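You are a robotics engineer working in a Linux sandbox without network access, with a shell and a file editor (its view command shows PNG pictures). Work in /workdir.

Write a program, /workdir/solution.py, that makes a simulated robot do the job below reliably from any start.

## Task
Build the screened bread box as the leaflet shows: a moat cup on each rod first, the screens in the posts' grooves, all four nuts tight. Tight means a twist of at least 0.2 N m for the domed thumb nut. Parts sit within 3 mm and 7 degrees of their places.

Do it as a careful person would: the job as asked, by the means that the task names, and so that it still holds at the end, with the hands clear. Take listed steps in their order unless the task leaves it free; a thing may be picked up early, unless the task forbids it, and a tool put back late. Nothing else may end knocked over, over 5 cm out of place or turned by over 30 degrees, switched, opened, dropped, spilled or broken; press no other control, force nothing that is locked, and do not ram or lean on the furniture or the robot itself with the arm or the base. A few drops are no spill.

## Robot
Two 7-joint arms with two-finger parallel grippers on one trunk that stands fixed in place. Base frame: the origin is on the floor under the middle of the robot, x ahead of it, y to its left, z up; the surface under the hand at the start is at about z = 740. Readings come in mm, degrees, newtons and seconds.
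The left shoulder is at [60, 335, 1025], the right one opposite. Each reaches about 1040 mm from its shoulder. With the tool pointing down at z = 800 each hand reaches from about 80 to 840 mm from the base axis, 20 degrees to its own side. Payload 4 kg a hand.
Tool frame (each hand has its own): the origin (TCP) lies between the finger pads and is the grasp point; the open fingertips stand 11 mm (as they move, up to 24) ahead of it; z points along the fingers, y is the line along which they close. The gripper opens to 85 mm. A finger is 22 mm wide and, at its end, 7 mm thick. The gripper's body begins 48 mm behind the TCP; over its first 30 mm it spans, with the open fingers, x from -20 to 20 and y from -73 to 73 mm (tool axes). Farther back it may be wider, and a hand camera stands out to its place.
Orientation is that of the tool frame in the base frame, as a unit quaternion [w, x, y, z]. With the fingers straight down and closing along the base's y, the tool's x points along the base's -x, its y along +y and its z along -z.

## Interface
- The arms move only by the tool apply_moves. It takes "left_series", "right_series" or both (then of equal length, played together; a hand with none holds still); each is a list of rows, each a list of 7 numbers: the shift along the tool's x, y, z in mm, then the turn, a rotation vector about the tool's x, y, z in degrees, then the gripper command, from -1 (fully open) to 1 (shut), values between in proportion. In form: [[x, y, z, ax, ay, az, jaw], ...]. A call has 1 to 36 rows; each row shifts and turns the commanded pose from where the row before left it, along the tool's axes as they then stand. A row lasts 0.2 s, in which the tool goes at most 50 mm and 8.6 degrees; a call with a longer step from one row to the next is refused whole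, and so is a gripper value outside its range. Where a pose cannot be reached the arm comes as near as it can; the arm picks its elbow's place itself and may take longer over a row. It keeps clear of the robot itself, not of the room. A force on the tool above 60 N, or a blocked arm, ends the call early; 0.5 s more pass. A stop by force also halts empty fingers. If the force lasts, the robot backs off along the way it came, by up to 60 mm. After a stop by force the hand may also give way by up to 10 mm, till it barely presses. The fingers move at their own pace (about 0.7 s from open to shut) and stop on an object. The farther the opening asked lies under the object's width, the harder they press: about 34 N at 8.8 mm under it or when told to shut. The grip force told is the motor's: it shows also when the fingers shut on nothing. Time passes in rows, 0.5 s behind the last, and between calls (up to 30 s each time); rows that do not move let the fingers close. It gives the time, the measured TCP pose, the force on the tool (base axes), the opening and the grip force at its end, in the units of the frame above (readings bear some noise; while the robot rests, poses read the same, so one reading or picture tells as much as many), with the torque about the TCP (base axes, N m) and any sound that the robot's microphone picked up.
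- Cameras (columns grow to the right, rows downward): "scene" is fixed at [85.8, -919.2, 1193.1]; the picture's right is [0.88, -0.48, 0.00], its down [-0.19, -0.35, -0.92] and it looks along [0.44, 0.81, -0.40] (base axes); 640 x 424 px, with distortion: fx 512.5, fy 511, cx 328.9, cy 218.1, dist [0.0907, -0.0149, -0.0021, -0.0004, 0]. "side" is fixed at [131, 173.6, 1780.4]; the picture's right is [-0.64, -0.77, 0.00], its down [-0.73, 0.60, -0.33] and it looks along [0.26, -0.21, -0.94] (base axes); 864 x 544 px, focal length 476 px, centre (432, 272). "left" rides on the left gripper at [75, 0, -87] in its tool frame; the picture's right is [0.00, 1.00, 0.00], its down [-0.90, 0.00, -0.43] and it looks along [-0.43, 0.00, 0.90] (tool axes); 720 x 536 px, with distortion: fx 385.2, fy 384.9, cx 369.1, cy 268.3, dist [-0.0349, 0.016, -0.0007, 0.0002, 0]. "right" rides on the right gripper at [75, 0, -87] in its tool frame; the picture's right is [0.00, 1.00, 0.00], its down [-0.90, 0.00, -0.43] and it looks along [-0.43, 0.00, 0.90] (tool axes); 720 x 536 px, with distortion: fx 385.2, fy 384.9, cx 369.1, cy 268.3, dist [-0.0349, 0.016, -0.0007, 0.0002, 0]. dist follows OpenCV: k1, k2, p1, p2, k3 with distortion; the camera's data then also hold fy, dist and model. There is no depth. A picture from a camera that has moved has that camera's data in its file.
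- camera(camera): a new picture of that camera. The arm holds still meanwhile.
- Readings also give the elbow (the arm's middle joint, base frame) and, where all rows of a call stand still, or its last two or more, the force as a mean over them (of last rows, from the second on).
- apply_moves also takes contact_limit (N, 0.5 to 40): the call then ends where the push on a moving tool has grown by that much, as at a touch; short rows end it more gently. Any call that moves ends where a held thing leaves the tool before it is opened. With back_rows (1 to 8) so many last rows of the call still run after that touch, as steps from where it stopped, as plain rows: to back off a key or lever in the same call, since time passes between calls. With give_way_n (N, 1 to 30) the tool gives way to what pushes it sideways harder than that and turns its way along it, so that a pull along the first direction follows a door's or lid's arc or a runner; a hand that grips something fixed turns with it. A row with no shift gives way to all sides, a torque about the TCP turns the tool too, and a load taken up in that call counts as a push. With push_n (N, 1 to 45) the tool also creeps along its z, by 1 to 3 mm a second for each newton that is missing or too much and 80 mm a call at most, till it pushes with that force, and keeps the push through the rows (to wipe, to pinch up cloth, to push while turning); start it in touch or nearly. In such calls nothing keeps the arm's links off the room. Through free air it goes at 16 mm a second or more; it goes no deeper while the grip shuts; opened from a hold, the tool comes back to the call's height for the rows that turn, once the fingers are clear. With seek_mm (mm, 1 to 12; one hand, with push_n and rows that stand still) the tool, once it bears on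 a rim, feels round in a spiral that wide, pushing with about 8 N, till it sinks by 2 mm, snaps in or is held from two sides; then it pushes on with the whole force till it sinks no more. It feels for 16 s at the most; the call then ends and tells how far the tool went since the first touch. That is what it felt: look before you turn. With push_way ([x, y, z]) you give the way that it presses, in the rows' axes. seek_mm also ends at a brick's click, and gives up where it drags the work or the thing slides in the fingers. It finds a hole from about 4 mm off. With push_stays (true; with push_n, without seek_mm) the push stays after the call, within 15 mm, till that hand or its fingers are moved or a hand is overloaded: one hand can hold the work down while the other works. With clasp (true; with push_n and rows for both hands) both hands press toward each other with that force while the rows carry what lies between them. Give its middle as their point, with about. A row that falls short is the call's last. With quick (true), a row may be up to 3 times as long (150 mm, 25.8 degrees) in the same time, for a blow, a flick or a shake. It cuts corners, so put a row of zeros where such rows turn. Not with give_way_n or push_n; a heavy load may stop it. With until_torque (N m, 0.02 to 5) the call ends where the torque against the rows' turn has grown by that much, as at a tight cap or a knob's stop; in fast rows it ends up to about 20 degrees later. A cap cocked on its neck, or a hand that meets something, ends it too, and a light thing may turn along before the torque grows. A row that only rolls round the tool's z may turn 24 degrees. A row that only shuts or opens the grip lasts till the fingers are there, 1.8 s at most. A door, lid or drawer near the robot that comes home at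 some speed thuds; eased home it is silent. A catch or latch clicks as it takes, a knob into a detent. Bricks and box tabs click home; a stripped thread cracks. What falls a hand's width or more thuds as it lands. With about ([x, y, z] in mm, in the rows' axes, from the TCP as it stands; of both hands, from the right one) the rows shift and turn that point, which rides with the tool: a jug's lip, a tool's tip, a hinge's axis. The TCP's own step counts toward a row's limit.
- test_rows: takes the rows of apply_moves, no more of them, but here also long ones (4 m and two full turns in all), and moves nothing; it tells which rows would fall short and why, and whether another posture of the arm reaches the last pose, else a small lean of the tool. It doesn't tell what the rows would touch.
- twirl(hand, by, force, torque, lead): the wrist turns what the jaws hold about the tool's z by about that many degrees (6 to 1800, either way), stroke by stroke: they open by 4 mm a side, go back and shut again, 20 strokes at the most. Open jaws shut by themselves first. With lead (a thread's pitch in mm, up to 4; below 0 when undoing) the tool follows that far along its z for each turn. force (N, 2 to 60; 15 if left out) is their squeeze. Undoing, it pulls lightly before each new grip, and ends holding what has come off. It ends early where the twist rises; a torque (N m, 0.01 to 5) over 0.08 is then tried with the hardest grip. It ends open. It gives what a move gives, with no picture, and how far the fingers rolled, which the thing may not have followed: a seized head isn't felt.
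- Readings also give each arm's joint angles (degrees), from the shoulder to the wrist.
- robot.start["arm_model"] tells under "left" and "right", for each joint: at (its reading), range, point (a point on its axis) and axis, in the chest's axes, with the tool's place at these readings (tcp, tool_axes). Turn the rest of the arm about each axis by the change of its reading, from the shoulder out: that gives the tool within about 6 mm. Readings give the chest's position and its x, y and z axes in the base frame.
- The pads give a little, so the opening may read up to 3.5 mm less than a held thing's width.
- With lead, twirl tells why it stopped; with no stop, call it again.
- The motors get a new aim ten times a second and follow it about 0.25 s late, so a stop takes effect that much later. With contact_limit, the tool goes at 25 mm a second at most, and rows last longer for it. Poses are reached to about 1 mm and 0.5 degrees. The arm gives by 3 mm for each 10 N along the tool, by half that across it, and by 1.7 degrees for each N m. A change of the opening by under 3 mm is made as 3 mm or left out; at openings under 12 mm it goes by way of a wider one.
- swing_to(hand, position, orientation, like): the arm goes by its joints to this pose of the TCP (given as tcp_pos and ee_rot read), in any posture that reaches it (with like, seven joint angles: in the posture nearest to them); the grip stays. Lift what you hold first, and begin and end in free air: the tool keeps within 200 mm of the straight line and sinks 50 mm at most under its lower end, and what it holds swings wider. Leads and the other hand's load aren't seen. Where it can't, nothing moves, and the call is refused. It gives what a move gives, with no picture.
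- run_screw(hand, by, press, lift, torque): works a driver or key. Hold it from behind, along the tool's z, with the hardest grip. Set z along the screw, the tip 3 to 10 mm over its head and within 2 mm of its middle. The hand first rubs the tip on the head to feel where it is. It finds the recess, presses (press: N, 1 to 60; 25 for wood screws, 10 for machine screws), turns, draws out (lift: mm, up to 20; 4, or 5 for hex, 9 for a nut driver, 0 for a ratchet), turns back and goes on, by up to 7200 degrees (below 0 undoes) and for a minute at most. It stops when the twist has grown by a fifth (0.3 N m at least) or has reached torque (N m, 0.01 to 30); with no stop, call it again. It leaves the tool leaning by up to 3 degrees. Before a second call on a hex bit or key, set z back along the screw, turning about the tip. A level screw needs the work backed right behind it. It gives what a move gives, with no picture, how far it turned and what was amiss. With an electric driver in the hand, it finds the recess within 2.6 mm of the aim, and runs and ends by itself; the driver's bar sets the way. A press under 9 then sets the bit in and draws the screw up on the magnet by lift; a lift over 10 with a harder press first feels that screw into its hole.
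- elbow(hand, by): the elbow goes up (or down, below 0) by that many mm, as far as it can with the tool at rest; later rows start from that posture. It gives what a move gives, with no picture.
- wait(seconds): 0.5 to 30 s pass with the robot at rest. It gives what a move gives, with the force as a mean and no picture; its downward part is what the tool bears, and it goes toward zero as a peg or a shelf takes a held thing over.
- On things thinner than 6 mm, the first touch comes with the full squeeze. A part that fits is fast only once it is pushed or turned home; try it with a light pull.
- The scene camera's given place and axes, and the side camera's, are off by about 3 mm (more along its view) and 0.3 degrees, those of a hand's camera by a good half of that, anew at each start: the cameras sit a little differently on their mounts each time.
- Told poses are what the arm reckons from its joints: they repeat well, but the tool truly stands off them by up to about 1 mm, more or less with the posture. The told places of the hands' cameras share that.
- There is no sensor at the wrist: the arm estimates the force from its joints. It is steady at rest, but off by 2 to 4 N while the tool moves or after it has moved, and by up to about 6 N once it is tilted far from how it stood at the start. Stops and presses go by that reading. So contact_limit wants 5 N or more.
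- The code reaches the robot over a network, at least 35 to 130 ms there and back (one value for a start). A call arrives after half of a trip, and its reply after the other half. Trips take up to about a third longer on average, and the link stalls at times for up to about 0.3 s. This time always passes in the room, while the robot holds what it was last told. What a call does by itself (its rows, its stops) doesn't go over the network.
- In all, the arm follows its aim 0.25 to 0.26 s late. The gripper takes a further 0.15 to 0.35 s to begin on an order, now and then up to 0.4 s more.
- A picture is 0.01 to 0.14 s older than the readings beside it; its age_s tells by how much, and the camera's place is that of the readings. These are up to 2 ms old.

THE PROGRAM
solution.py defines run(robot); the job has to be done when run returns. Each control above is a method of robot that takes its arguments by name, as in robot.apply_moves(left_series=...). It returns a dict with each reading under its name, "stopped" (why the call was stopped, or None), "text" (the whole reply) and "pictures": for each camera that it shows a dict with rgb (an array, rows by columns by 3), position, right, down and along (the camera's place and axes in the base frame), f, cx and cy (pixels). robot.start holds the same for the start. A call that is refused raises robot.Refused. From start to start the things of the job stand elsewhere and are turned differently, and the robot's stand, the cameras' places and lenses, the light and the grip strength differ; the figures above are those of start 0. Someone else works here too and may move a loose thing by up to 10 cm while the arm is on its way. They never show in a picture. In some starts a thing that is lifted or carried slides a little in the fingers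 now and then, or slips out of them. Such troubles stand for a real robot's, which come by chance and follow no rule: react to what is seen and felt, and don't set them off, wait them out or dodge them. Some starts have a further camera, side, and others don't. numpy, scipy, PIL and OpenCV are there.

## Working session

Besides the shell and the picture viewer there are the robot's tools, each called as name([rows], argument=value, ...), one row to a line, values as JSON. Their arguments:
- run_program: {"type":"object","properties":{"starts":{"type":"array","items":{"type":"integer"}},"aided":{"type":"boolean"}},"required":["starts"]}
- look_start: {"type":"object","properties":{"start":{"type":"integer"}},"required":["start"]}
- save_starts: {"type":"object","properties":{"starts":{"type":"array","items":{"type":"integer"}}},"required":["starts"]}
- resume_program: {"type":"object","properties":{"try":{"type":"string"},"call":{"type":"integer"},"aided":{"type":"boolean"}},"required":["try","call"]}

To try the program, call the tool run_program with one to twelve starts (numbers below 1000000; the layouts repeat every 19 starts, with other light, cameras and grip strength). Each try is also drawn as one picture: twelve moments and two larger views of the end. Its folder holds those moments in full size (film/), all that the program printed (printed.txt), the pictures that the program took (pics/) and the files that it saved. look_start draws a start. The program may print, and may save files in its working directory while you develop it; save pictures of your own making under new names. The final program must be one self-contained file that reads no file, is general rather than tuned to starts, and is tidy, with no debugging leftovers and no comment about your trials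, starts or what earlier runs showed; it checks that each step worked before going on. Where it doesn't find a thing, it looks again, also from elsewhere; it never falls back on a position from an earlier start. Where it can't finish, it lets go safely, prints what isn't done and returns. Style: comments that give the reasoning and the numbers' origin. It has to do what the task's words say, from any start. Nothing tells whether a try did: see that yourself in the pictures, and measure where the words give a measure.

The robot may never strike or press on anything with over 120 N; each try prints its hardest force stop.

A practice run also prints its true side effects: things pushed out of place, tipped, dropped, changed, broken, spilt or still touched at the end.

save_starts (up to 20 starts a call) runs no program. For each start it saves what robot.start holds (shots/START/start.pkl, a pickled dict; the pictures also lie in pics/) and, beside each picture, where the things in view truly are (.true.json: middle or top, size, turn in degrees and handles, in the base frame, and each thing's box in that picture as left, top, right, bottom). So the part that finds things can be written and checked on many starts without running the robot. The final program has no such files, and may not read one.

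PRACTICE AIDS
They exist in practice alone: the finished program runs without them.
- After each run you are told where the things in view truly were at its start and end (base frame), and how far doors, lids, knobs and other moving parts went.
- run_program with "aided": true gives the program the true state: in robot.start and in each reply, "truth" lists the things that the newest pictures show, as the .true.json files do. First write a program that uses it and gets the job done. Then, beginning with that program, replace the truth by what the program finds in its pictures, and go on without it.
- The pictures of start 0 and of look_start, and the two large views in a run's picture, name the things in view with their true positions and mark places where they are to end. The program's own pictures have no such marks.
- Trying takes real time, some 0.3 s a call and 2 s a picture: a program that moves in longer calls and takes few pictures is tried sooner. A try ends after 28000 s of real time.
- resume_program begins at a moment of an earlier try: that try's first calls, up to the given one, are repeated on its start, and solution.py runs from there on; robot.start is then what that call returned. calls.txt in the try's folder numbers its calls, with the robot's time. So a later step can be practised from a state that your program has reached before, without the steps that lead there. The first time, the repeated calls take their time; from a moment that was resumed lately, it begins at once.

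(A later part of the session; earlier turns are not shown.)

run_program(starts=[38,39,41,43,44,46,47,50,52,53,55,68])

```text
start 38: the program ran to its end; ended at 2289 s after 1074 calls; force stops 0; side effects: none; picture: runs/030_start38/film.png
truly, at the start (base frame, mm): bread box plinth middle [510.0, -40.0, 831.0], turned -90.0 degrees; rimmed floor board middle [541.0, 231.0, 768.0], turned -94.0 degrees; green roof board middle [501.0, -295.0, 769.0], turned -81.0 degrees; moat cup middle [293.0, -211.0, 756.0], turned -91.0 degrees; grooved post middle [371.0, -141.0, 792.0], turned -62.0 degrees; moat cup middle [285.0, -281.0, 756.0], turned -95.0 degrees; grooved post middle [354.0, -276.0, 792.0], turned 65.0 degrees; moat cup middle [300.0, -391.0, 756.0], turned -90.0 degrees; grooved post middle [315.0, -335.0, 792.0], turned 7.0 degrees; moat cup middle [355.0, -477.0, 756.0], turned 70.0 degrees; grooved post middle [504.0, -446.0, 792.0], turned -178.0 degrees; long fly screen middle [383.0, 245.0, 798.0], turned -105.0 degrees; long fly screen middle [350.0, 254.0, 798.0], turned -105.0 degrees; short fly screen middle [317.0, 263.0, 798.0], turned -105.0 degrees; short fly screen middle [284.0, 271.0, 798.0], turned -105.0 degrees; domed thumb nut middle [348.0, -10.0, 750.0], turned -51.0 degrees
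truly, at the end (base frame, mm): bread box plinth middle [510.0, -39.0, 831.0], turned -90.0 degrees; rimmed floor board middle [510.0, -40.0, 794.0], turned -90.0 degrees; green roof board middle [510.0, -38.0, 908.0], turned -90.0 degrees; moat cup middle [440.0, -129.0, 772.0], turned -104.0 degrees; grooved post middle [440.0, -129.0, 848.0], turned 0.0 degrees; moat cup middle [580.0, 51.0, 772.0], turned -80.0 degrees; grooved post middle [580.0, -129.0, 848.0], turned 89.0 degrees; moat cup middle [441.0, 51.0, 772.0], turned -79.0 degrees; grooved post middle [440.0, 51.0, 848.0], turned -90.0 degrees; moat cup middle [580.0, -129.0, 772.0], turned 72.0 degrees; grooved post middle [580.0, 51.0, 848.0], turned 180.0 degrees; long fly screen middle [580.0, -38.0, 848.0], turned -90.0 degrees; long fly screen middle [440.0, -38.0, 848.0], turned -90.0 degrees; short fly screen middle [510.0, -128.0, 848.0], turned -180.0 degrees; short fly screen middle [510.0, 51.0, 848.0], turned -180.0 degrees; domed thumb nut middle [440.0, 51.0, 919.0], turned -79.0 degrees
Trouble: the left hand did not arrive: stopped in row 4 (left hand): the held thing left the tool; the commanded pose is now the measured one.
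The bread box is built.

start 39: the program ran to its end; ended at 2367 s after 1078 calls; force stops 0; side effects: none; picture: runs/030_start39/film.png
truly, at the start (base frame, mm): bread box plinth middle [503.0, -88.0, 831.0], turned -100.0 degrees; rimmed floor board middle [516.0, 186.0, 768.0], turned -88.0 degrees; green roof board middle [528.0, -383.0, 769.0], turned -104.0 degrees; moat cup middle [279.0, -257.0, 756.0], turned -101.0 degrees; grooved post middle [274.0, -175.0, 792.0], turned -64.0 degrees; moat cup middle [266.0, -343.0, 756.0], turned -91.0 degrees; grooved post middle [390.0, -279.0, 792.0], turned 71.0 degrees; moat cup middle [304.0, -418.0, 756.0], turned -94.0 degrees; grooved post middle [368.0, -345.0, 792.0], turned 3.0 degrees; moat cup middle [280.0, -526.0, 756.0], turned -54.0 degrees; grooved post middle [391.0, -507.0, 792.0], turned 178.0 degrees; long fly screen middle [373.0, 201.0, 798.0], turned -94.0 degrees; long fly screen middle [339.0, 203.0, 798.0], turned -94.0 degrees; short fly screen middle [305.0, 205.0, 798.0], turned -94.0 degrees; short fly screen middle [271.0, 207.0, 798.0], turned -94.0 degrees; domed thumb nut middle [266.0, -27.0, 750.0], turned 69.0 degrees
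truly, at the end (base frame, mm): bread box plinth middle [503.0, -89.0, 831.0], turned -101.0 degrees; rimmed floor board middle [502.0, -89.0, 794.0], turned -101.0 degrees; green roof board middle [503.0, -88.0, 908.0], turned -101.0 degrees; moat cup middle [418.0, -164.0, 772.0], turned -110.0 degrees; grooved post middle [450.0, 13.0, 848.0], turned -100.0 degrees; moat cup middle [451.0, 12.0, 772.0], turned -77.0 degrees; grooved post middle [555.0, -190.0, 848.0], turned 79.0 degrees; moat cup middle [588.0, -13.0, 772.0], turned -111.0 degrees; grooved post middle [418.0, -164.0, 848.0], turned -11.0 degrees; moat cup middle [554.0, -191.0, 772.0], turned -49.0 degrees; grooved post middle [588.0, -13.0, 848.0], turned 169.0 degrees; long fly screen middle [572.0, -101.0, 848.0], turned -101.0 degrees; long fly screen middle [434.0, -76.0, 848.0], turned -100.0 degrees; short fly screen middle [519.0, 0.0, 848.0], turned 169.0 degrees; short fly screen middle [486.0, -177.0, 848.0], turned 170.0 degrees; domed thumb nut middle [417.0, -165.0, 919.0], turned 90.0 degrees
The bread box is built.

start 41: the program ran to its end; ended at 2704 s after 1245 calls; force stops 0; side effects: none; picture: runs/030_start41/film.png
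truly, at the start (base frame, mm): bread box plinth middle [571.0, -56.0, 831.0], turned -91.0 degrees; rimmed floor board middle [579.0, 235.0, 768.0], turned -79.0 degrees; green roof board middle [590.0, -305.0, 769.0], turned -86.0 degrees; moat cup middle [399.0, -157.0, 756.0], turned 71.0 degrees; grooved post middle [468.0, -277.0, 792.0], turned -92.0 degrees; moat cup middle [359.0, -296.0, 756.0], turned -86.0 degrees; grooved post middle [336.0, -167.0, 792.0], turned 99.0 degrees; moat cup middle [319.0, -391.0, 756.0], turned -79.0 degrees; grooved post middle [424.0, -276.0, 792.0], turned 10.0 degrees; moat cup middle [519.0, -466.0, 756.0], turned 162.0 degrees; grooved post middle [432.0, -417.0, 792.0], turned -156.0 degrees; long fly screen middle [425.0, 271.0, 798.0], turned -89.0 degrees; long fly screen middle [391.0, 270.0, 798.0], turned -89.0 degrees; short fly screen middle [357.0, 270.0, 798.0], turned -89.0 degrees; short fly screen middle [323.0, 269.0, 798.0], turned -89.0 degrees; domed thumb nut middle [387.0, 5.0, 750.0], turned -47.0 degrees
truly, at the end (base frame, mm): bread box plinth middle [571.0, -56.0, 831.0], turned -91.0 degrees; rimmed floor board middle [570.0, -56.0, 794.0], turned -91.0 degrees; green roof board middle [571.0, -56.0, 908.0], turned -91.0 degrees; moat cup middle [503.0, 36.0, 772.0], turned 85.0 degrees; grooved post middle [638.0, -146.0, 848.0], turned 88.0 degrees; moat cup middle [643.0, 33.0, 772.0], turned -87.0 degrees; grooved post middle [642.0, 33.0, 848.0], turned -178.0 degrees; moat cup middle [499.0, -145.0, 772.0], turned -65.0 degrees; grooved post middle [499.0, -144.0, 848.0], turned 1.0 degrees; moat cup middle [639.0, -147.0, 772.0], turned 157.0 degrees; grooved post middle [502.0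, 36.0, 848.0], turned -91.0 degrees; long fly screen middle [500.0, -54.0, 848.0], turned -91.0 degrees; long fly screen middle [640.0, -57.0, 848.0], turned -91.0 degrees; short fly screen middle [571.0, 35.0, 848.0], turned 178.0 degrees; short fly screen middle [569.0, -144.0, 848.0], turned 179.0 degrees; domed thumb nut middle [642.0, 33.0, 919.0], turned -77.0 degrees
Trouble: the short screen does not sit right.
The bread box is built.

start 43: the program ran to its end; ended at 2659 s after 1169 calls; force stops 0; side effects: none; picture: runs/030_start43/film.png
truly, at the start (base frame, mm): bread box plinth middle [481.0, 5.0, 831.0], turned -88.0 degrees; rimmed floor board middle [519.0, 293.0, 768.0], turned -93.0 degrees; green roof board middle [509.0, -278.0, 769.0], turned -85.0 degrees; moat cup middle [276.0, -106.0, 756.0], turned -61.0 degrees; grooved post middle [338.0, -127.0, 792.0], turned -86.0 degrees; moat cup middle [305.0, -190.0, 756.0], turned -85.0 degrees; grooved post middle [367.0, -237.0, 792.0], turned 69.0 degrees; moat cup middle [280.0, -267.0, 756.0], turned -81.0 degrees; grooved post middle [352.0, -289.0, 792.0], turned -26.0 degrees; moat cup middle [352.0, -430.0, 756.0], turned -95.0 degrees; grooved post middle [292.0, -325.0, 792.0], turned 156.0 degrees; long fly screen middle [378.0, 325.0, 798.0], turned -89.0 degrees; long fly screen middle [344.0, 324.0, 798.0], turned -89.0 degrees; short fly screen middle [310.0, 323.0, 798.0], turned -89.0 degrees; short fly screen middle [276.0, 322.0, 798.0], turned -89.0 degrees; domed thumb nut middle [404.0, 178.0, 750.0], turned 104.0 degrees
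truly, at the end (base frame, mm): bread box plinth middle [481.0, 6.0, 831.0], turned -88.0 degrees; rimmed floor board middle [482.0, 5.0, 794.0], turned -88.0 degrees; green roof board middle [481.0, 6.0, 908.0], turned -88.0 degrees; moat cup middle [415.0, -87.0, 772.0], turned -94.0 degrees; grooved post middle [408.0, 93.0, 848.0], turned -89.0 degrees; moat cup middle [408.0, 93.0, 772.0], turned -126.0 degrees; grooved post middle [555.0, -81.0, 848.0], turned 92.0 degrees; moat cup middle [555.0, -82.0, 772.0], turned -80.0 degrees; grooved post middle [415.0, -86.0, 848.0], turned 1.0 degrees; moat cup middle [547.0, 98.0, 772.0], turned -98.0 degrees; grooved post middle [548.0, 98.0, 848.0], turned -178.0 degrees; long fly screen middle [551.0, 9.0, 848.0], turned -88.0 degrees; long fly screen middle [411.0, 4.0, 848.0], turned -88.0 degrees; short fly screen middle [479.0, 96.0, 848.0], turned -178.0 degrees; short fly screen middle [485.0, -84.0, 848.0], turned -178.0 degrees; domed thumb nut middle [415.0, -87.0, 919.0], turned 104.0 degrees
Trouble: the left hand did not arrive: stopped in row 4 (left hand): the held thing left the tool; the commanded pose is now the measured one.
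Trouble: the left hand did not arrive: stopped in row 3 (left hand): the held thing left the tool; the commanded pose is now the measured one.
The bread box is built.

start 44: the program ran to its end; ended at 2541 s after 1172 calls; force stops 0; side effects: none; picture: runs/030_start44/film.png
truly, at the start (base frame, mm): bread box plinth middle [549.0, -41.0, 831.0], turned -99.0 degrees; rimmed floor board middle [604.0, 227.0, 768.0], turned -87.0 degrees; green roof board middle [590.0, -324.0, 769.0], turned -92.0 degrees; moat cup middle [354.0, -163.0, 756.0], turned 12.0 degrees; grooved post middle [466.0, -239.0, 792.0], turned -122.0 degrees; moat cup middle [341.0, -258.0, 756.0], turned -110.0 degrees; grooved post middle [408.0, -284.0, 792.0], turned 71.0 degrees; moat cup middle [328.0, -361.0, 756.0], turned -100.0 degrees; grooved post middle [468.0, -304.0, 792.0], turned -11.0 degrees; moat cup middle [311.0, -462.0, 756.0], turned -88.0 degrees; grooved post middle [429.0, -465.0, 792.0], turned 165.0 degrees; long fly screen middle [422.0, 268.0, 798.0], turned -73.0 degrees; long fly screen middle [389.0, 258.0, 798.0], turned -73.0 degrees; short fly screen middle [357.0, 249.0, 798.0], turned -73.0 degrees; short fly screen middle [324.0, 239.0, 798.0], turned -73.0 degrees; domed thumb nut middle [449.0, 132.0, 750.0], turned -64.0 degrees
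truly, at the end (base frame, mm): bread box plinth middle [552.0, -39.0, 831.0], turned -99.0 degrees; rimmed floor board middle [552.0, -39.0, 794.0], turned -99.0 degrees; green roof board middle [551.0, -38.0, 908.0], turned -99.0 degrees; moat cup middle [635.0, 40.0, 772.0], turned 16.0 degrees; grooved post middle [496.0, 61.0, 848.0], turned -99.0 degrees; moat cup middle [607.0, -138.0, 772.0], turned -94.0 degrees; grooved post middle [607.0, -138.0, 848.0], turned 81.0 degrees; moat cup middle [469.0, -117.0, 772.0], turned -109.0 degrees; grooved post middle [469.0, -116.0, 848.0], turned -9.0 degrees; moat cup middle [497.0, 61.0, 772.0], turned -97.0 degrees; grooved post middle [635.0, 39.0, 848.0], turned 170.0 degrees; long fly screen middle [482.0, -27.0, 848.0], turned -99.0 degrees; long fly screen middle [621.0, -49.0, 848.0], turned -99.0 degrees; short fly screen middle [565.0, 51.0, 848.0], turned 171.0 degrees; short fly screen middle [538.0, -127.0, 848.0], turned 171.0 degrees; domed thumb nut middle [469.0, -117.0, 919.0], turned -80.0 degrees
The bread box is built.

start 46: the program ran to its end; ended at 2453 s after 1141 calls; force stops 0; side effects: none; picture: runs/030_start46/film.png
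truly, at the start (base frame, mm): bread box plinth middle [605.0, 60.0, 831.0], turned -88.0 degrees; rimmed floor board middle [636.0, 353.0, 768.0], turned -78.0 degrees; green roof board middle [597.0, -220.0, 769.0], turned -83.0 degrees; moat cup middle [369.0, 8.0, 756.0], turned -106.0 degrees; grooved post middle [448.0, -87.0, 792.0], turned -107.0 degrees; moat cup middle [392.0, -134.0, 756.0], turned -89.0 degrees; grooved post middle [464.0, -150.0, 792.0], turned 117.0 degrees; moat cup middle [377.0, -240.0, 756.0], turned -114.0 degrees; grooved post middle [459.0, -230.0, 792.0], turned 0.0 degrees; moat cup middle [429.0, -387.0, 756.0], turned -175.0 degrees; grooved post middle [587.0, -371.0, 792.0], turned 174.0 degrees; long fly screen middle [477.0, 334.0, 798.0], turned -91.0 degrees; long fly screen middle [443.0, 334.0, 798.0], turned -91.0 degrees; short fly screen middle [409.0, 335.0, 798.0], turned -91.0 degrees; short fly screen middle [375.0, 335.0, 798.0], turned -91.0 degrees; domed thumb nut middle [431.0, 141.0, 750.0], turned 31.0 degrees
truly, at the end (base frame, mm): bread box plinth middle [604.0, 58.0, 831.0], turned -88.0 degrees; rimmed floor board middle [605.0, 58.0, 794.0], turned -88.0 degrees; green roof board middle [604.0, 59.0, 908.0], turned -88.0 degrees; moat cup middle [531.0, 145.0, 772.0], turned -29.0 degrees; grooved post middle [531.0, 145.0, 848.0], turned -89.0 degrees; moat cup middle [678.0, -29.0, 772.0], turned -39.0 degrees; grooved post middle [671.0, 151.0, 848.0], turned -178.0 degrees; moat cup middle [671.0, 150.0, 772.0], turned -110.0 degrees; grooved post middle [538.0, -34.0, 848.0], turned 3.0 degrees; moat cup middle [538.0, -35.0, 772.0], turned -156.0 degrees; grooved post middle [677.0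, -29.0, 848.0], turned 94.0 degrees; long fly screen middle [534.0, 56.0, 848.0], turned -88.0 degrees; long fly screen middle [673.0, 61.0, 848.0], turned -88.0 degrees; short fly screen middle [601.0, 148.0, 848.0], turned -178.0 degrees; short fly screen middle [608.0, -32.0, 848.0], turned -178.0 degrees; domed thumb nut middle [531.0, 146.0, 919.0], turned 37.0 degrees
Trouble: the fingers shut to 0.0 mm on the cup.
The bread box is built.

start 47: the program ran to its end; ended at 3044 s after 1127 calls; force stops 0; side effects: none; picture: runs/030_start47/film.png
truly, at the start (base frame, mm): bread box plinth middle [532.0, -6.0, 831.0], turned -92.0 degrees; rimmed floor board middle [594.0, 305.0, 768.0], turned -87.0 degrees; green roof board middle [560.0, -270.0, 769.0], turned -82.0 degrees; moat cup middle [331.0, -133.0, 756.0], turned -90.0 degrees; grooved post middle [403.0, -186.0, 792.0], turned -119.0 degrees; moat cup middle [339.0, -202.0, 756.0], turned -103.0 degrees; grooved post middle [412.0, -247.0, 792.0], turned 113.0 degrees; moat cup middle [354.0, -291.0, 756.0], turned -102.0 degrees; grooved post middle [429.0, -298.0, 792.0], turned 12.0 degrees; moat cup middle [324.0, -383.0, 756.0], turned -57.0 degrees; grooved post middle [407.0, -411.0, 792.0], turned 171.0 degrees; long fly screen middle [436.0, 283.0, 798.0], turned -112.0 degrees; long fly screen middle [404.0, 295.0, 798.0], turned -112.0 degrees; short fly screen middle [373.0, 308.0, 798.0], turned -112.0 degrees; short fly screen middle [341.0, 321.0, 798.0], turned -112.0 degrees; domed thumb nut middle [355.0, 111.0, 750.0], turned 53.0 degrees
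truly, at the end (base frame, mm): bread box plinth middle [529.0, -13.0, 831.0], turned -89.0 degrees; rimmed floor board middle [530.0, -13.0, 794.0], turned -89.0 degrees; green roof board middle [560.0, -270.0, 769.0], turned -82.0 degrees; moat cup middle [597.0, 78.0, 772.0], turned -69.0 degrees; grooved post middle [597.0, 78.0, 848.0], turned -179.0 degrees; moat cup middle [601.0, -101.0, 772.0], turned -100.0 degrees; grooved post middle [602.0, -101.0, 848.0], turned 92.0 degrees; moat cup middle [462.0, -104.0, 772.0], turned -116.0 degrees; grooved post middle [461.0, -105.0, 848.0], turned 1.0 degrees; moat cup middle [458.0, 75.0, 772.0], turned -61.0 degrees; grooved post middle [457.0, 76.0, 848.0], turned -91.0 degrees; long fly screen middle [448.0, 264.0, 829.0], turned 164.0 degrees; long fly screen middle [409.0, 287.0, 798.0], turned -106.0 degrees; short fly screen middle [382.0, 295.0, 798.0], turned -106.0 degrees; short fly screen middle [599.0, -31.0, 848.0], turned -88.0 degrees; domed thumb nut middle [355.0, 111.0, 750.0], turned 53.0 degrees
Trouble: the long screen catches 41 mm over its seat.
Trouble: the right hand did not arrive: [ 0.5  3.5 19.4  1.3 -1.3  0. ].
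Trouble: a cup is no longer where it was.
Trouble: the left hand did not arrive: stopped in row 2 (left hand): the force on the tool changed by as much as was asked; the commanded pose now lies on the row's line, as far along as the tool got.
Trouble: the right hand did not arrive: stopped in row 3 (right hand): the force on the tool changed by as much as was asked; the commanded pose now lies on the row's line, as far along as the tool got.
Trouble: the right hand did not arrive: stopped in row 6 (right hand): the force on the tool changed by as much as was asked; the commanded pose now lies on the row's line, as far along as the tool got.
Trouble: the long screen is not to be seen in the hand.
Trouble: the right hand did not arrive: [ 2.2 -1.2  7.4  0.8 -0.5 -0.2].
Trouble: there is no way for a long screen to its seat.
Trouble: there is no way for a long screen to its seat.
Trouble: there is no way for a long screen to its seat.
Trouble: there is no way for a long screen to its seat.
Trouble: there is no way for a long screen to its seat.
Trouble: there is no way for a long screen to its seat.
Not done: 1 x long screen to fit, 2 x short screen to fit, 1 x roof to fit, 4 x nut to fit, 4 x nut to tighten

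start 50: the program ran to its end; ended at 3034 s after 1442 calls; force stops 0; side effects: none; picture: runs/030_start50/film.png
truly, at the start (base frame, mm): bread box plinth middle [662.0, -1.0, 831.0], turned -90.0 degrees; rimmed floor board middle [718.0, 250.0, 768.0], turned -92.0 degrees; green roof board middle [694.0, -250.0, 769.0], turned -89.0 degrees; moat cup middle [508.0, -97.0, 756.0], turned 138.0 degrees; grooved post middle [577.0, -153.0, 792.0], turned -82.0 degrees; moat cup middle [495.0, -186.0, 756.0], turned -78.0 degrees; grooved post middle [568.0, -232.0, 792.0], turned 78.0 degrees; moat cup middle [509.0, -313.0, 756.0], turned -107.0 degrees; grooved post middle [570.0, -300.0, 792.0], turned 5.0 degrees; moat cup middle [499.0, -396.0, 756.0], turned 101.0 degrees; grooved post middle [591.0, -387.0, 792.0], turned 162.0 degrees; long fly screen middle [577.0, 266.0, 798.0], turned -83.0 degrees; long fly screen middle [543.0, 262.0, 798.0], turned -83.0 degrees; short fly screen middle [510.0, 258.0, 798.0], turned -83.0 degrees; short fly screen middle [476.0, 253.0, 798.0], turned -83.0 degrees; domed thumb nut middle [464.0, 108.0, 750.0], turned 168.0 degrees
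truly, at the end (base frame, mm): bread box plinth middle [655.0, 0.0, 831.0], turned -88.0 degrees; rimmed floor board middle [655.0, 0.0, 794.0], turned -88.0 degrees; green roof board middle [655.0, 0.0, 908.0], turned -88.0 degrees; moat cup middle [721.0, 92.0, 772.0], turned 131.0 degrees; grooved post middle [721.0, 93.0, 848.0], turned -178.0 degrees; moat cup middle [728.0, -86.0, 772.0], turned -91.0 degrees; grooved post middle [589.0, -92.0, 848.0], turned 2.0 degrees; moat cup middle [589.0, -93.0, 772.0], turned -60.0 degrees; grooved post middle [729.0, -87.0, 848.0], turned 92.0 degrees; moat cup middle [582.0, 87.0, 772.0], turned 103.0 degrees; grooved post middle [581.0, 87.0, 848.0], turned -88.0 degrees; long fly screen middle [585.0, -2.0, 848.0], turned -87.0 degrees; long fly screen middle [725.0, 3.0, 848.0], turned -87.0 degrees; short fly screen middle [651.0, 89.0, 848.0], turned 2.0 degrees; short fly screen middle [660.0, -90.0, 848.0], turned -178.0 degrees; domed thumb nut middle [729.0, -87.0, 919.0], turned 130.0 degrees
Trouble: the cup is not where it was.
Trouble: the post catches 3 mm over its seat.
Trouble: the right hand did not arrive: [-2.   8.2  2.1  0.2  0.3  0.1].
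The bread box is built.

start 52: the program ran to its end; ended at 2245 s after 950 calls; force stops 0; side effects: none; picture: runs/030_start52/film.png
truly, at the start (base frame, mm): bread box plinth middle [556.0, -53.0, 831.0], turned 166.0 degrees; rimmed floor board middle [555.0, 203.0, 768.0], turned -91.0 degrees; green roof board middle [566.0, -349.0, 769.0], turned -77.0 degrees; moat cup middle [317.0, -115.0, 756.0], turned -84.0 degrees; grooved post middle [387.0, -144.0, 792.0], turned -63.0 degrees; moat cup middle [356.0, -285.0, 756.0], turned -75.0 degrees; grooved post middle [358.0, -199.0, 792.0], turned 117.0 degrees; moat cup middle [342.0, -406.0, 756.0], turned -100.0 degrees; grooved post middle [381.0, -344.0, 792.0], turned -10.0 degrees; moat cup middle [340.0, -480.0, 756.0], turned -17.0 degrees; grooved post middle [425.0, -296.0, 792.0], turned -158.0 degrees; long fly screen middle [416.0, 260.0, 798.0], turned -80.0 degrees; long fly screen middle [383.0, 255.0, 798.0], turned -80.0 degrees; short fly screen middle [349.0, 249.0, 798.0], turned -80.0 degrees; short fly screen middle [316.0, 243.0, 798.0], turned -80.0 degrees; domed thumb nut middle [369.0, -12.0, 750.0], turned 159.0 degrees
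truly, at the end (base frame, mm): bread box plinth middle [556.0, -52.0, 831.0], turned 166.0 degrees; rimmed floor board middle [556.0, -51.0, 794.0], turned -14.0 degrees; green roof board middle [556.0, -51.0, 916.0], turned 166.0 degrees; moat cup middle [485.0, 38.0, 772.0], turned -68.0 degrees; grooved post middle [485.0, 38.0, 848.0], turned -105.0 degrees; moat cup middle [452.0, -97.0, 772.0], turned -22.0 degrees; grooved post middle [660.0, -6.0, 848.0], turned 163.0 degrees; moat cup middle [660.0, -6.0, 772.0], turned -128.0 degrees; grooved post middle [626.0, -142.0, 848.0], turned 76.0 degrees; moat cup middle [626.0, -143.0, 772.0], turned -8.0 degrees; grooved post middle [451.0, -98.0, 848.0], turned -14.0 degrees; long fly screen middle [572.0, 16.0, 848.0], turned -14.0 degrees; long fly screen middle [538.0, -119.0, 848.0], turned 166.0 degrees; short fly screen middle [643.0, -74.0, 848.0], turned -104.0 degrees; short fly screen middle [468.0, -31.0, 848.0], turned -104.0 degrees; domed thumb nut middle [369.0, -12.0, 750.0], turned 159.0 degrees
Trouble: the roof does not sit right.
Trouble: there is no way for a roof to its seat.
Trouble: there is no way for a roof to its seat.
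Trouble: there is no way for a roof to its seat.
Trouble: there is no way for a roof to its seat.
Trouble: there is no way for a roof to its seat.
Trouble: there is no way for a roof to its seat.
Trouble: there is no way for a roof to its seat.
Trouble: there is no way for a roof to its seat.
Trouble: there is no way for a roof to its seat.
Trouble: there is no way for a roof to its seat.
Trouble: there is no way for a roof to its seat.
Trouble: there is no way for a roof to its seat.
Trouble: there is no way for a roof to its seat.
Not done: 1 x roof to fit, 4 x nut to fit, 4 x nut to tighten

start 53: the program ran to its end; ended at 2575 s after 1159 calls; force stops 0; side effects: none; picture: runs/030_start53/film.png
truly, at the start (base frame, mm): bread box plinth middle [510.0, 10.0, 831.0], turned -76.0 degrees; rimmed floor board middle [542.0, 303.0, 768.0], turned -84.0 degrees; green roof board middle [517.0, -280.0, 769.0], turned -99.0 degrees; moat cup middle [263.0, -150.0, 756.0], turned -99.0 degrees; grooved post middle [312.0, -85.0, 792.0], turned -108.0 degrees; moat cup middle [311.0, -233.0, 756.0], turned -69.0 degrees; grooved post middle [379.0, -179.0, 792.0], turned 85.0 degrees; moat cup middle [311.0, -313.0, 756.0], turned -75.0 degrees; grooved post middle [369.0, -293.0, 792.0], turned -14.0 degrees; moat cup middle [362.0, -458.0, 756.0], turned -93.0 degrees; grooved post middle [351.0, -383.0, 792.0], turned -171.0 degrees; long fly screen middle [391.0, 298.0, 798.0], turned -91.0 degrees; long fly screen middle [357.0, 299.0, 798.0], turned -91.0 degrees; short fly screen middle [323.0, 299.0, 798.0], turned -91.0 degrees; short fly screen middle [289.0, 300.0, 798.0], turned -91.0 degrees; domed thumb nut middle [268.0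, 185.0, 750.0], turned 53.0 degrees
truly, at the end (base frame, mm): bread box plinth middle [509.0, 10.0, 831.0], turned -76.0 degrees; rimmed floor board middle [509.0, 9.0, 794.0], turned -76.0 degrees; green roof board middle [509.0, 10.0, 908.0], turned -76.0 degrees; moat cup middle [419.0, 81.0, 772.0], turned -115.0 degrees; grooved post middle [420.0, 80.0, 848.0], turned -77.0 degrees; moat cup middle [598.0, -61.0, 772.0], turned -55.0 degrees; grooved post middle [599.0, -61.0, 848.0], turned 103.0 degrees; moat cup middle [463.0, -95.0, 772.0], turned -50.0 degrees; grooved post middle [462.0, -94.0, 848.0], turned 14.0 degrees; moat cup middle [556.0, 114.0, 772.0], turned -96.0 degrees; grooved post middle [556.0, 114.0, 848.0], turned -166.0 degrees; long fly screen middle [577.0, 26.0, 848.0], turned -76.0 degrees; long fly screen middle [440.0, -7.0, 848.0], turned -76.0 degrees; short fly screen middle [489.0, 97.0, 848.0], turned -166.0 degrees; short fly screen middle [530.0, -77.0, 848.0], turned -166.0 degrees; domed thumb nut middle [420.0, 80.0, 919.0], turned 50.0 degrees
Trouble: the left hand did not arrive: stopped in row 5 (left hand): the held thing left the tool; the commanded pose is now the measured one.
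The bread box is built.

start 55: the program ran to its end; ended at 2246 s after 964 calls; force stops 0; side effects: none; picture: runs/030_start55/film.png
truly, at the start (base frame, mm): bread box plinth middle [601.0, 2.0, 831.0], turned -86.0 degrees; rimmed floor board middle [646.0, 287.0, 768.0], turned -88.0 degrees; green roof board middle [606.0, -270.0, 769.0], turned -100.0 degrees; moat cup middle [430.0, -71.0, 756.0], turned 45.0 degrees; grooved post middle [453.0, -186.0, 792.0], turned -100.0 degrees; moat cup middle [389.0, -215.0, 756.0], turned -78.0 degrees; grooved post middle [455.0, -254.0, 792.0], turned 58.0 degrees; moat cup middle [378.0, -295.0, 756.0], turned -88.0 degrees; grooved post middle [462.0, -306.0, 792.0], turned -7.0 degrees; moat cup middle [428.0, -426.0, 756.0], turned -67.0 degrees; grooved post middle [455.0, -355.0, 792.0], turned -165.0 degrees; long fly screen middle [479.0, 285.0, 798.0], turned -80.0 degrees; long fly screen middle [445.0, 279.0, 798.0], turned -80.0 degrees; short fly screen middle [412.0, 273.0, 798.0], turned -80.0 degrees; short fly screen middle [378.0, 267.0, 798.0], turned -80.0 degrees; domed thumb nut middle [369.0, 124.0, 750.0], turned 48.0 degrees
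truly, at the end (base frame, mm): bread box plinth middle [605.0, 5.0, 831.0], turned -84.0 degrees; rimmed floor board middle [606.0, 5.0, 794.0], turned -84.0 degrees; green roof board middle [605.0, 4.0, 916.0], turned -84.0 degrees; moat cup middle [665.0, 102.0, 772.0], turned 56.0 degrees; grooved post middle [526.0, 86.0, 848.0], turned -85.0 degrees; moat cup middle [684.0, -77.0, 772.0], turned -69.0 degrees; grooved post middle [665.0, 101.0, 848.0], turned -173.0 degrees; moat cup middle [545.0, -92.0, 772.0], turned -81.0 degrees; grooved post middle [546.0, -92.0, 848.0], turned 9.0 degrees; moat cup middle [526.0, 86.0, 772.0], turned -50.0 degrees; grooved post middle [685.0, -78.0, 848.0], turned 96.0 degrees; long fly screen middle [536.0, -3.0, 848.0], turned -84.0 degrees; long fly screen middle [675.0, 12.0, 848.0], turned -84.0 degrees; short fly screen middle [595.0, 93.0, 848.0], turned 6.0 degrees; short fly screen middle [615.0, -84.0, 848.0], turned -174.0 degrees; domed thumb nut middle [369.0, 124.0, 750.0], turned 48.0 degrees
Trouble: the roof is not to be seen in the hand.
Trouble: the roof does not sit right.
Trouble: there is no way for a roof to its seat.
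Trouble: there is no way for a roof to its seat.
Trouble: there is no way for a roof to its seat.
Trouble: there is no way for a roof to its seat.
Trouble: there is no way for a roof to its seat.
Trouble: there is no way for a roof to its seat.
Trouble: there is no way for a roof to its seat.
Trouble: there is no way for a roof to its seat.
Trouble: there is no way for a roof to its seat.
Trouble: there is no way for a roof to its seat.
Trouble: there is no way for a roof to its seat.
Trouble: there is no way for a roof to its seat.
Not done: 1 x roof to fit, 4 x nut to fit, 4 x nut to tighten

start 68: the program ran to its end; ended at 2485 s after 1159 calls; force stops 0; side effects: none; picture: runs/030_start68/film.png
truly, at the start (base frame, mm): bread box plinth middle [475.0, 10.0, 831.0], turned -90.0 degrees; rimmed floor board middle [534.0, 267.0, 768.0], turned -88.0 degrees; green roof board middle [511.0, -253.0, 769.0], turned -98.0 degrees; moat cup middle [313.0, -31.0, 756.0], turned -67.0 degrees; grooved post middle [315.0, -120.0, 792.0], turned -105.0 degrees; moat cup middle [273.0, -195.0, 756.0], turned -101.0 degrees; grooved post middle [353.0, -184.0, 792.0], turned 114.0 degrees; moat cup middle [291.0, -266.0, 756.0], turned -91.0 degrees; grooved post middle [357.0, -272.0, 792.0], turned 36.0 degrees; moat cup middle [285.0, -338.0, 756.0], turned 113.0 degrees; grooved post middle [368.0, -384.0, 792.0], turned -179.0 degrees; long fly screen middle [373.0, 269.0, 798.0], turned -83.0 degrees; long fly screen middle [339.0, 265.0, 798.0], turned -83.0 degrees; short fly screen middle [305.0, 260.0, 798.0], turned -83.0 degrees; short fly screen middle [271.0, 256.0, 798.0], turned -83.0 degrees; domed thumb nut middle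 [250.0, 43.0, 750.0], turned 28.0 degrees
truly, at the end (base frame, mm): bread box plinth middle [475.0, 12.0, 831.0], turned -90.0 degrees; rimmed floor board middle [475.0, 12.0, 794.0], turned -90.0 degrees; green roof board middle [475.0, 12.0, 908.0], turned -90.0 degrees; moat cup middle [405.0, -79.0, 772.0], turned -38.0 degrees; grooved post middle [405.0, 102.0, 848.0], turned -90.0 degrees; moat cup middle [406.0, 101.0, 772.0], turned 155.0 degrees; grooved post middle [545.0, -78.0, 848.0], turned 90.0 degrees; moat cup middle [545.0, -78.0, 772.0], turned -85.0 degrees; grooved post middle [405.0, -78.0, 848.0], turned 0.0 degrees; moat cup middle [545.0, 102.0, 772.0], turned 83.0 degrees; grooved post middle [545.0, 102.0, 848.0], turned 180.0 degrees; long fly screen middle [406.0, 12.0, 848.0], turned -90.0 degrees; long fly screen middle [545.0, 11.0, 848.0], turned -90.0 degrees; short fly screen middle [475.0, -77.0, 848.0], turned 180.0 degrees; short fly screen middle [475.0, 102.0, 848.0], turned 180.0 degrees; domed thumb nut middle [405.0, -78.0, 919.0], turned -26.0 degrees
Trouble: the long screen does not sit right.
The bread box is built.
```

```bash
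cd /workdir; cat > nb.sh <<'E'
#!/bin/sh
# nb.sh run from to [exclude]
awk -v a=$2 -v b=$3 '$1>=a && $1<=b' runs/$1/notes.txt | grep -vE " (${4:-STOP|close}) " | awk '{ $2=""; $3=""; $4=""; print }' | sed -e 's/stopped=stopped in row \([0-9]*\) ([a-z]* hand): the [a-z ]*/row\1 /' -e 's/  */ /g' -e 's/stopped=None//' -e 's/[()]//g' | cut -c1-${W:-140}
E
for s in 38 41 43 46 47 50 52 53 55 68; do echo $s $(grep " trouble " runs/030_start$s/notes.txt | grep -v "no way" | awk '{print $1}'); done; for s in 52 55; do echo == $s; a=$(grep "what=roof" runs/030_start$s/notes.txt | head -1 | awk '{print $1}'); b=$(grep "no way" runs/030_start$s/notes.txt | head -1 | awk '{print $1}'); sh nb.sh 030_start$s $a $b; done
```

```text
38 99
41 549
43 97 354
46 68
47 369 406 441 478 542 578 646 722
50 64 471 975
52 583
53 321
55 535 626
68 437
== 52
532 way what=roof arm=right at=[ 566. -349. 762.] seat=None to=[ 760. 0. 1140.] worth=-35
547 measure match=[89, 0.48] built=[0.0] at=[ 568.3 -351.7 944.6] tilt=1.4
547 sunk mm=8.5
548 way what=over arm=left worth=-7
554 measure match=[222, 0.56, 190, 0.65, 72, 0.59] built=[0.0, 0.0, 0.0] at=[ 764.1 5.7 1145.5] tilt=1.4
564 measure match=[78, 0.52] built=[0.0] at=[ 766.9 9.6 1145.8] tilt=1.8
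564 sunk mm=1.1
568 measure match=[88, 0.52, 241, 0.66] built=[0.54, 0.68] at=[562.8 -52.1 954.5] tilt=0.3
571 measure match=[86, 0.51, 285, 0.65] built=[0.52, 0.66] at=[556.9 -51.9 925.5] tilt=0.1
571 line miss=[ 0.99 0.29 -0.44 -0.1 0.14 -0.04] offset=1.15
574 measure match=[83, 0.51, 283, 0.66] built=[0.54, 0.67] at=[556.2 -51.9 926.4] tilt=0.1
574 line miss=[ 0.02 0.54 0.43 -0.09 0.09 0.07] offset=0.7
577 measure match=[86, 0.5, 289, 0.64] built=[0.56, 0.7] at=[556.3 -52.1 913.1] tilt=0.3
577 down height=12.2  force=[-0.8, -3.1, 2.1]
583 measure match=[237, 0.62, 287, 0.63] built=[0.55, 0.68] at=[556.5 -51.3 909.3] tilt=0.1
583 trouble what=the roof does not sit right
613 doubtful match=0.62 at=[556.9 -51. 908.2] tilt=0.4
613 survey plint556,-52,166 floor557,-51,-14 roof557,-51,166 long 573,16,-14 long 539,-119,166 short643,-74,76 short469,-30,-104 post486,38,
613 trouble what=there is no way for a roof to its seat
== 55
516 way what=roof arm=right at=[ 606. -271. 762.] seat=0 to=[603. 1. 901.] worth=-14
531 measure match=[99, 0.49] built=[0.0] at=[ 609.1 -263.3 944.4] tilt=1.5
531 sunk mm=8.7
535 measure match=[111, 0.29, 286, 0.16] built=[0.56, 0.52] at=[603.1 9.8 953.3] tilt=1.5
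535 trouble what=the roof is not to be seen in the hand
575 survey plint607,4,-84 floor607,4,-84 long 677,12,-84 long 537,-3,-84 short597,93,-174 short616,-85,-174 post667,101,-173 post547,-92,8 p
575 way what=roof arm=left at=[ 614. -250. 762.] seat=None to=[ 600. 0. 1140.] worth=-20
590 measure match=[88, 0.58] built=[0.0] at=[ 622.2 -253.5 952.2] tilt=1.2
590 sunk mm=1.4
591 way what=over arm=right worth=-3
597 measure match=[242, 0.59, 91, 0.57, 87, 0.6] built=[0.0, 0.0, 0.0] at=[ 612.2 -5.4 1140.1] tilt=1.5
604 measure match=[70, 0.49] built=[0.0] at=[ 618.3 -4.5 1134.8] tilt=3.2
604 sunk mm=4.5
608 measure match=[67, 0.4, 264, 0.59] built=[0.6, 0.61] at=[609.5 3.1 955.1] tilt=1.2
611 measure match=[67, 0.43, 295, 0.63] built=[0.46, 0.64] at=[606.3 4.4 925.3] tilt=0.1
611 line miss=[-0.3 0.02 -0.62 -0.01 -0.03 0.37] offset=1.15
614 measure match=[67, 0.43, 292, 0.62] built=[0.46, 0.65] at=[606.4 4.3 925.7] tilt=0.1
614 line miss=[-0.22 -0.2 -0.19 -0.01 -0.1 0.38] offset=1.19
617 measure match=[67, 0.46, 291, 0.62] built=[0.49, 0.64] at=[607.2 4.5 925.6] tilt=0.1
617 line miss=[ 0.51 -0.11 -0.36 0.06 -0.07 -0.16] offset=0.88
620 measure match=[67, 0.4, 299, 0.64] built=[0.51, 0.64] at=[607. 4.2 912.8] tilt=0.3
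620 down height=11.8  force=[-3.6, -0.5, 5.1]
626 measure match=[240, 0.54, 293, 0.67] built=[0.63, 0.64] at=[605.6 3.7 909.3] tilt=0.1
626 trouble what=the roof does not sit right
655 doubtful match=0.65 at=[605.5 3.2 909.6] tilt=0.2
655 survey plint607,4,-84 floor607,4,-84 long 676,12,-84 long 537,-3,-84 short597,93,-174 short616,-84,-174 post666,101,-174 post547,-93,10 
655 trouble what=there is no way for a roof to its seat
```

```bash
cd /workdir && ls && wc -l src/*.py && ls runs | tail -15
```

```text
base.py
brief.sh
calib.py
calls.py
cand.py
crop.py
cups.py
dev.py
drift.py
ed.py
exp
fallen.py
fits.pkl
kin_test.py
layouts.png
lib_dev.py
maps.py
misses.py
mk.sh
mock.py
mont.py
nb.sh
nutfit.py
nuts.pkl
nuts.py
o1.txt
o2.txt
par.sh
pics
plinthtrack.py
postchk.py
postyaw.py
rec.py
redo.py
resurvey.py
runs
shots
show.py
solution.py
spots.pkl
spots.py
src
src_025
src_027
src_029
start0
stiff.py
stn.py
strokes.py
strokes2.py
svy.py
swingchk.py
t.py
t2.py
tbl.py
track.py
track2.py
truths.txt
v1.png
v2.png
w1.pkl
w2.pkl
weak.py
why.py
why2.py
worlds.py
xkin.py
xstart.py
   162 src/a_geo.py
   137 src/b_shapes.py
   243 src/c_arm.py
   368 src/d_sight.py
   117 src/e_steps.py
   233 src/f_plan.py
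   717 src/g_job.py
  1977 total
029_start48
029_start49
029_start54
030_start38
030_start39
030_start41
030_start43
030_start44
030_start46
030_start47
030_start50
030_start52
030_start53
030_start55
030_start68
```

```bash
cd /workdir && cat src/e_steps.py
```

```text
# ------------------------------------------------------------------ the leaflet's steps

OVER_RODS = TABLE + ROD_TIP + 32     # parts are carried this high, so that they may slide in the fingers
HIGH = TABLE + ROD_TIP + 55          # from this TCP height on, the fingers pass well over the rods


class Grip:
    """A way to hold a part. take and leave are lists of (tool pose in the part's frame, opening):
    take leads from the pose for the close look to the shut fingers, and leave frees them from
    the part on its seat. The part is carried in the pose hold, and it is width thick there."""

    def __init__(self, hold, width, take, leave, cost=0.0):
        self.hold, self.width, self.take, self.leave, self.cost = hold, width, take, leave, cost
        self.opening = take[0][1]


def pinch(hold, width, opening, rise, cost=0.0, up_later=Z):
    """A grip from above: straight down onto the part, and straight up off it."""
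    return Grip(hold, width, [(shift(z=rise) @ hold, opening), (hold, opening), (hold, SHUT)],
                [(hold, opening), (shift(*rise * up_later) @ hold, opening)], cost)


def at_edge(edge, side, skew, height, tilt, gap, depth):
    """A tool pose for a board's edge, with one finger over it and one under it. The lower pad
    passes the edge at height, slopes down by tilt and reaches depth beyond the edge, at an angle
    of skew. edge is a frame on the lower edge whose x points into the board."""
    pad = edge @ shift(z=height) @ turn(Y, tilt) @ turn(Z, skew)
    return pad @ frame((depth - abs(skew) / 8 - fingertip(gap), 0, gap / 2), side * Y, X)


def board_grips(shape, thickness, leave):
    """A board lies on a riser only 22 mm high, and the hand is 146 mm across its fingers. So the
    hand comes in sloping by 30 degrees, and levels out as it raises the edge and shuts.
    The rows are height, tilt, opening and depth. Grips off the middle are for more reach."""
    take = [(60, 30, 36, -25), (-2, 30, 36, -15), (-2, 30, 36, 20), (12, 25, thickness + 19, 26),
            (24, 19, thickness + 13, 26), (35, 12, thickness + 7, 26), (35, 12, SHUT, 26), (70, 0, SHUT, 26)]
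    grips = []
    for bearing, side, (aside, skew) in itertools.product(range(0, shape.period, 90), (1, -1),
                                                          ((0, 0), (33, 0), (-33, 0), (30, -15), (-30, 15))):
        at = functools.partial(at_edge, turn(Z, bearing) @ shift(-(85 if bearing % 180 else 105), aside), side, skew)
        routes = [[(at(height, tilt * (1 + abs(skew) / 200), max(opening, thickness), depth), opening)
                   for height, tilt, opening, depth in rows] for rows in (take, leave)]
        grips.append(Grip(at(0, 0, thickness, 22), thickness, *routes, abs(aside) / 4))
    return grips


class Step:
    """Parts of one shape: the height they wait at, their seats on the plinth, the height over
    the table where they meet the rods or grooves, how far short of the seat they are let go,
    and from how steeply above the free hand may watch that."""

    def __init__(self, shape, foot, seats, grips, entry=ROD_TIP, short=0.0, elevations=(25, 40, 55)):
        self.shape, self.foot, self.seats, self.grips = shape, TABLE + foot, seats, grips
        self.entry, self.short, self.elevations = entry - seats[0][2, 3], short, elevations


def on_rods(height, yaws=(0, 0, 0, 0)):
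    return [upright((*rod, height), yaw) for rod, yaw in zip(RODS, yaws)]


# The stack over the table: plinth 16, cup 32, floor 8, post 105, roof 8.
CUP_SEAT, FLOOR_SEAT, POST_SEAT, ROOF_SEAT, NUT_SEAT = np.cumsum([PLINTH_TOP, 32, 8, 105, 8])

# A rod comes up through the cup by 133 mm, so the hand leans out of its way and takes the hub
# with the corner of its fingertips.
CUPS = Step(CUP, 0, on_rods(CUP_SEAT), [pinch(shift(z=19) @ downward(0, 39) @ shift(-11, 0, -24), 16, 30, 45)])
# Level, the hand would reach the table before the floor board its seat: it slopes and opens, and
# the board sinks down the rods on the lower finger.
FLOOR_GRIPS = board_grips(FLOOR, 12.7, [(34, 0, 20, 22), (22, 11, 20, 22), (13, 17, 26, 22), (5, 23, 31, 22),
                                        (-4, 29, 36, 22), (-4, 29, 36, -20), (60, 29, 36, -50)])
FLOORS = Step(FLOOR, 22, [shift(z=FLOOR_SEAT)], FLOOR_GRIPS, short=38, elevations=(45, 55))
# A post is taken so deep that the tip of its rod ends 11 mm short of the gripper's body.
POSTS = Step(POST, 0, on_rods(POST_SEAT, (180, 90, 0, -90)),
             [pinch(shift(z=88) @ downward(yaw, lean), 22, 36, 64, abs(lean) / 10)
              for yaw in (0, 90, 180, 270) for lean in (0, 15, 30, -15)])
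# With two screens in it, a post is free only at its corners. The fingers then close across one
# diagonal, and reach only 5 mm inward of it, which keeps them 4 mm clear of the screens.
CORNER_GRIPS = [pinch(turn(Z, 45) @ shift(5 - max(lean, 0) / 5.5, 0, 104) @ downward(0, lean) @ shift(11, 0, -12)
                      @ turn(Z, roll), 31, 42, 50, abs(lean) / 8)
                for roll in (0, 180) for lean in (0, 15, -15, 30, -30, -45)]
# A hand that leans steeply takes a screen higher and beyond its middle, so as to clear the next
# screen in the rack and then the nearer rod.
SCREEN_GRIPS = [pinch(shift(beyond, 0, height) @ downward(0, lean), 6, 20, 50, abs(lean) / 6)
                for lean, beyond, height in ((0, 0, 104), (20, 0, 104), (-20, 0, 104), (-45, -15, 112.5))]
LONG_SCREENS = Step(LONG_SCREEN, 6, [shift(0, y, POST_SEAT) for y in (70, -70)], SCREEN_GRIPS, ROOF_SEAT)
SHORT_SCREENS = Step(SHORT_SCREEN, 6, [upright((x, 0, POST_SEAT), 90) for x in (90, -90)], SCREEN_GRIPS, ROOF_SEAT)
# The lower finger is in the way for the roof's last 12 mm; it slides down the rods by itself.
ROOF_GRIPS = board_grips(ROOF, 8, [(9, 0, 16, 22), (9, 0, 16, -25), (70, 0, 16, -35)])
ROOFS = Step(ROOF, 22, [shift(z=ROOF_SEAT)], ROOF_GRIPS, short=12, elevations=(45, 55))
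# A nut slides onto its rod till it is 6 mm over the roof. The pads meet it 9 mm from their ends.
NUTS = Step(NUT, 0, on_rods(NUT_SEAT),
            [pinch(shift(z=11 + abs(lean) / 9) @ downward(0, lean) @ shift(z=-15), 26, 38, 50, abs(lean) / 8)
             for lean in (0, 15, -15, 30, -30)], short=6)
LEAFLET = CUPS, FLOORS, POSTS, LONG_SCREENS, SHORT_SCREENS, ROOFS, NUTS
BOARDS, SCREENS = (FLOORS, ROOFS), (LONG_SCREENS, SHORT_SCREENS)


def lying_grip(along, yaw, lean, up_later):
    """A grip on a fallen post, with the lowest corner of the fingers 3 mm over the table."""
    hold = shift(along, 0, 3 + 11 * abs(np.sin(np.radians(lean)))) @ downward(yaw, lean) @ shift(z=-24)
    return pinch(hold, 22, 32, 55, abs(along + 30) / 10, up_later)


# For setting a part down on a free spot of the table: the grips, and how the part is to rest there.
# A fallen post is stood up by a quarter turn of the hand. Where no hand can take it so, it is
# first laid down in the open.
STOOD_UP = shift(-11, 0, 52.5) @ turn(Y, 90)
SET_ASIDE = {
    CUP: [([pinch(shift(z=19 + abs(lean) / 6) @ downward(0, lean) @ shift(z=-24), 16, 30, 45, abs(lean) / 10)
            for lean in (0, 20, -20, -35)], np.eye(4))],
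    NUT: [(NUTS.grips, np.eye(4))],
    POST: [(POSTS.grips, np.eye(4))],
    FALLEN_POST: [([lying_grip(along, *way, -X) for along in (-36, -12, 12)
                    for way in ((180, -45), (180, -30), (180, -60), (0, 20), (0, 35))], STOOD_UP),
                  ([lying_grip(along, 0, lean, Z) for along in (-42, -20, 0) for lean in (0, 25, -25)], np.eye(4))]}
```

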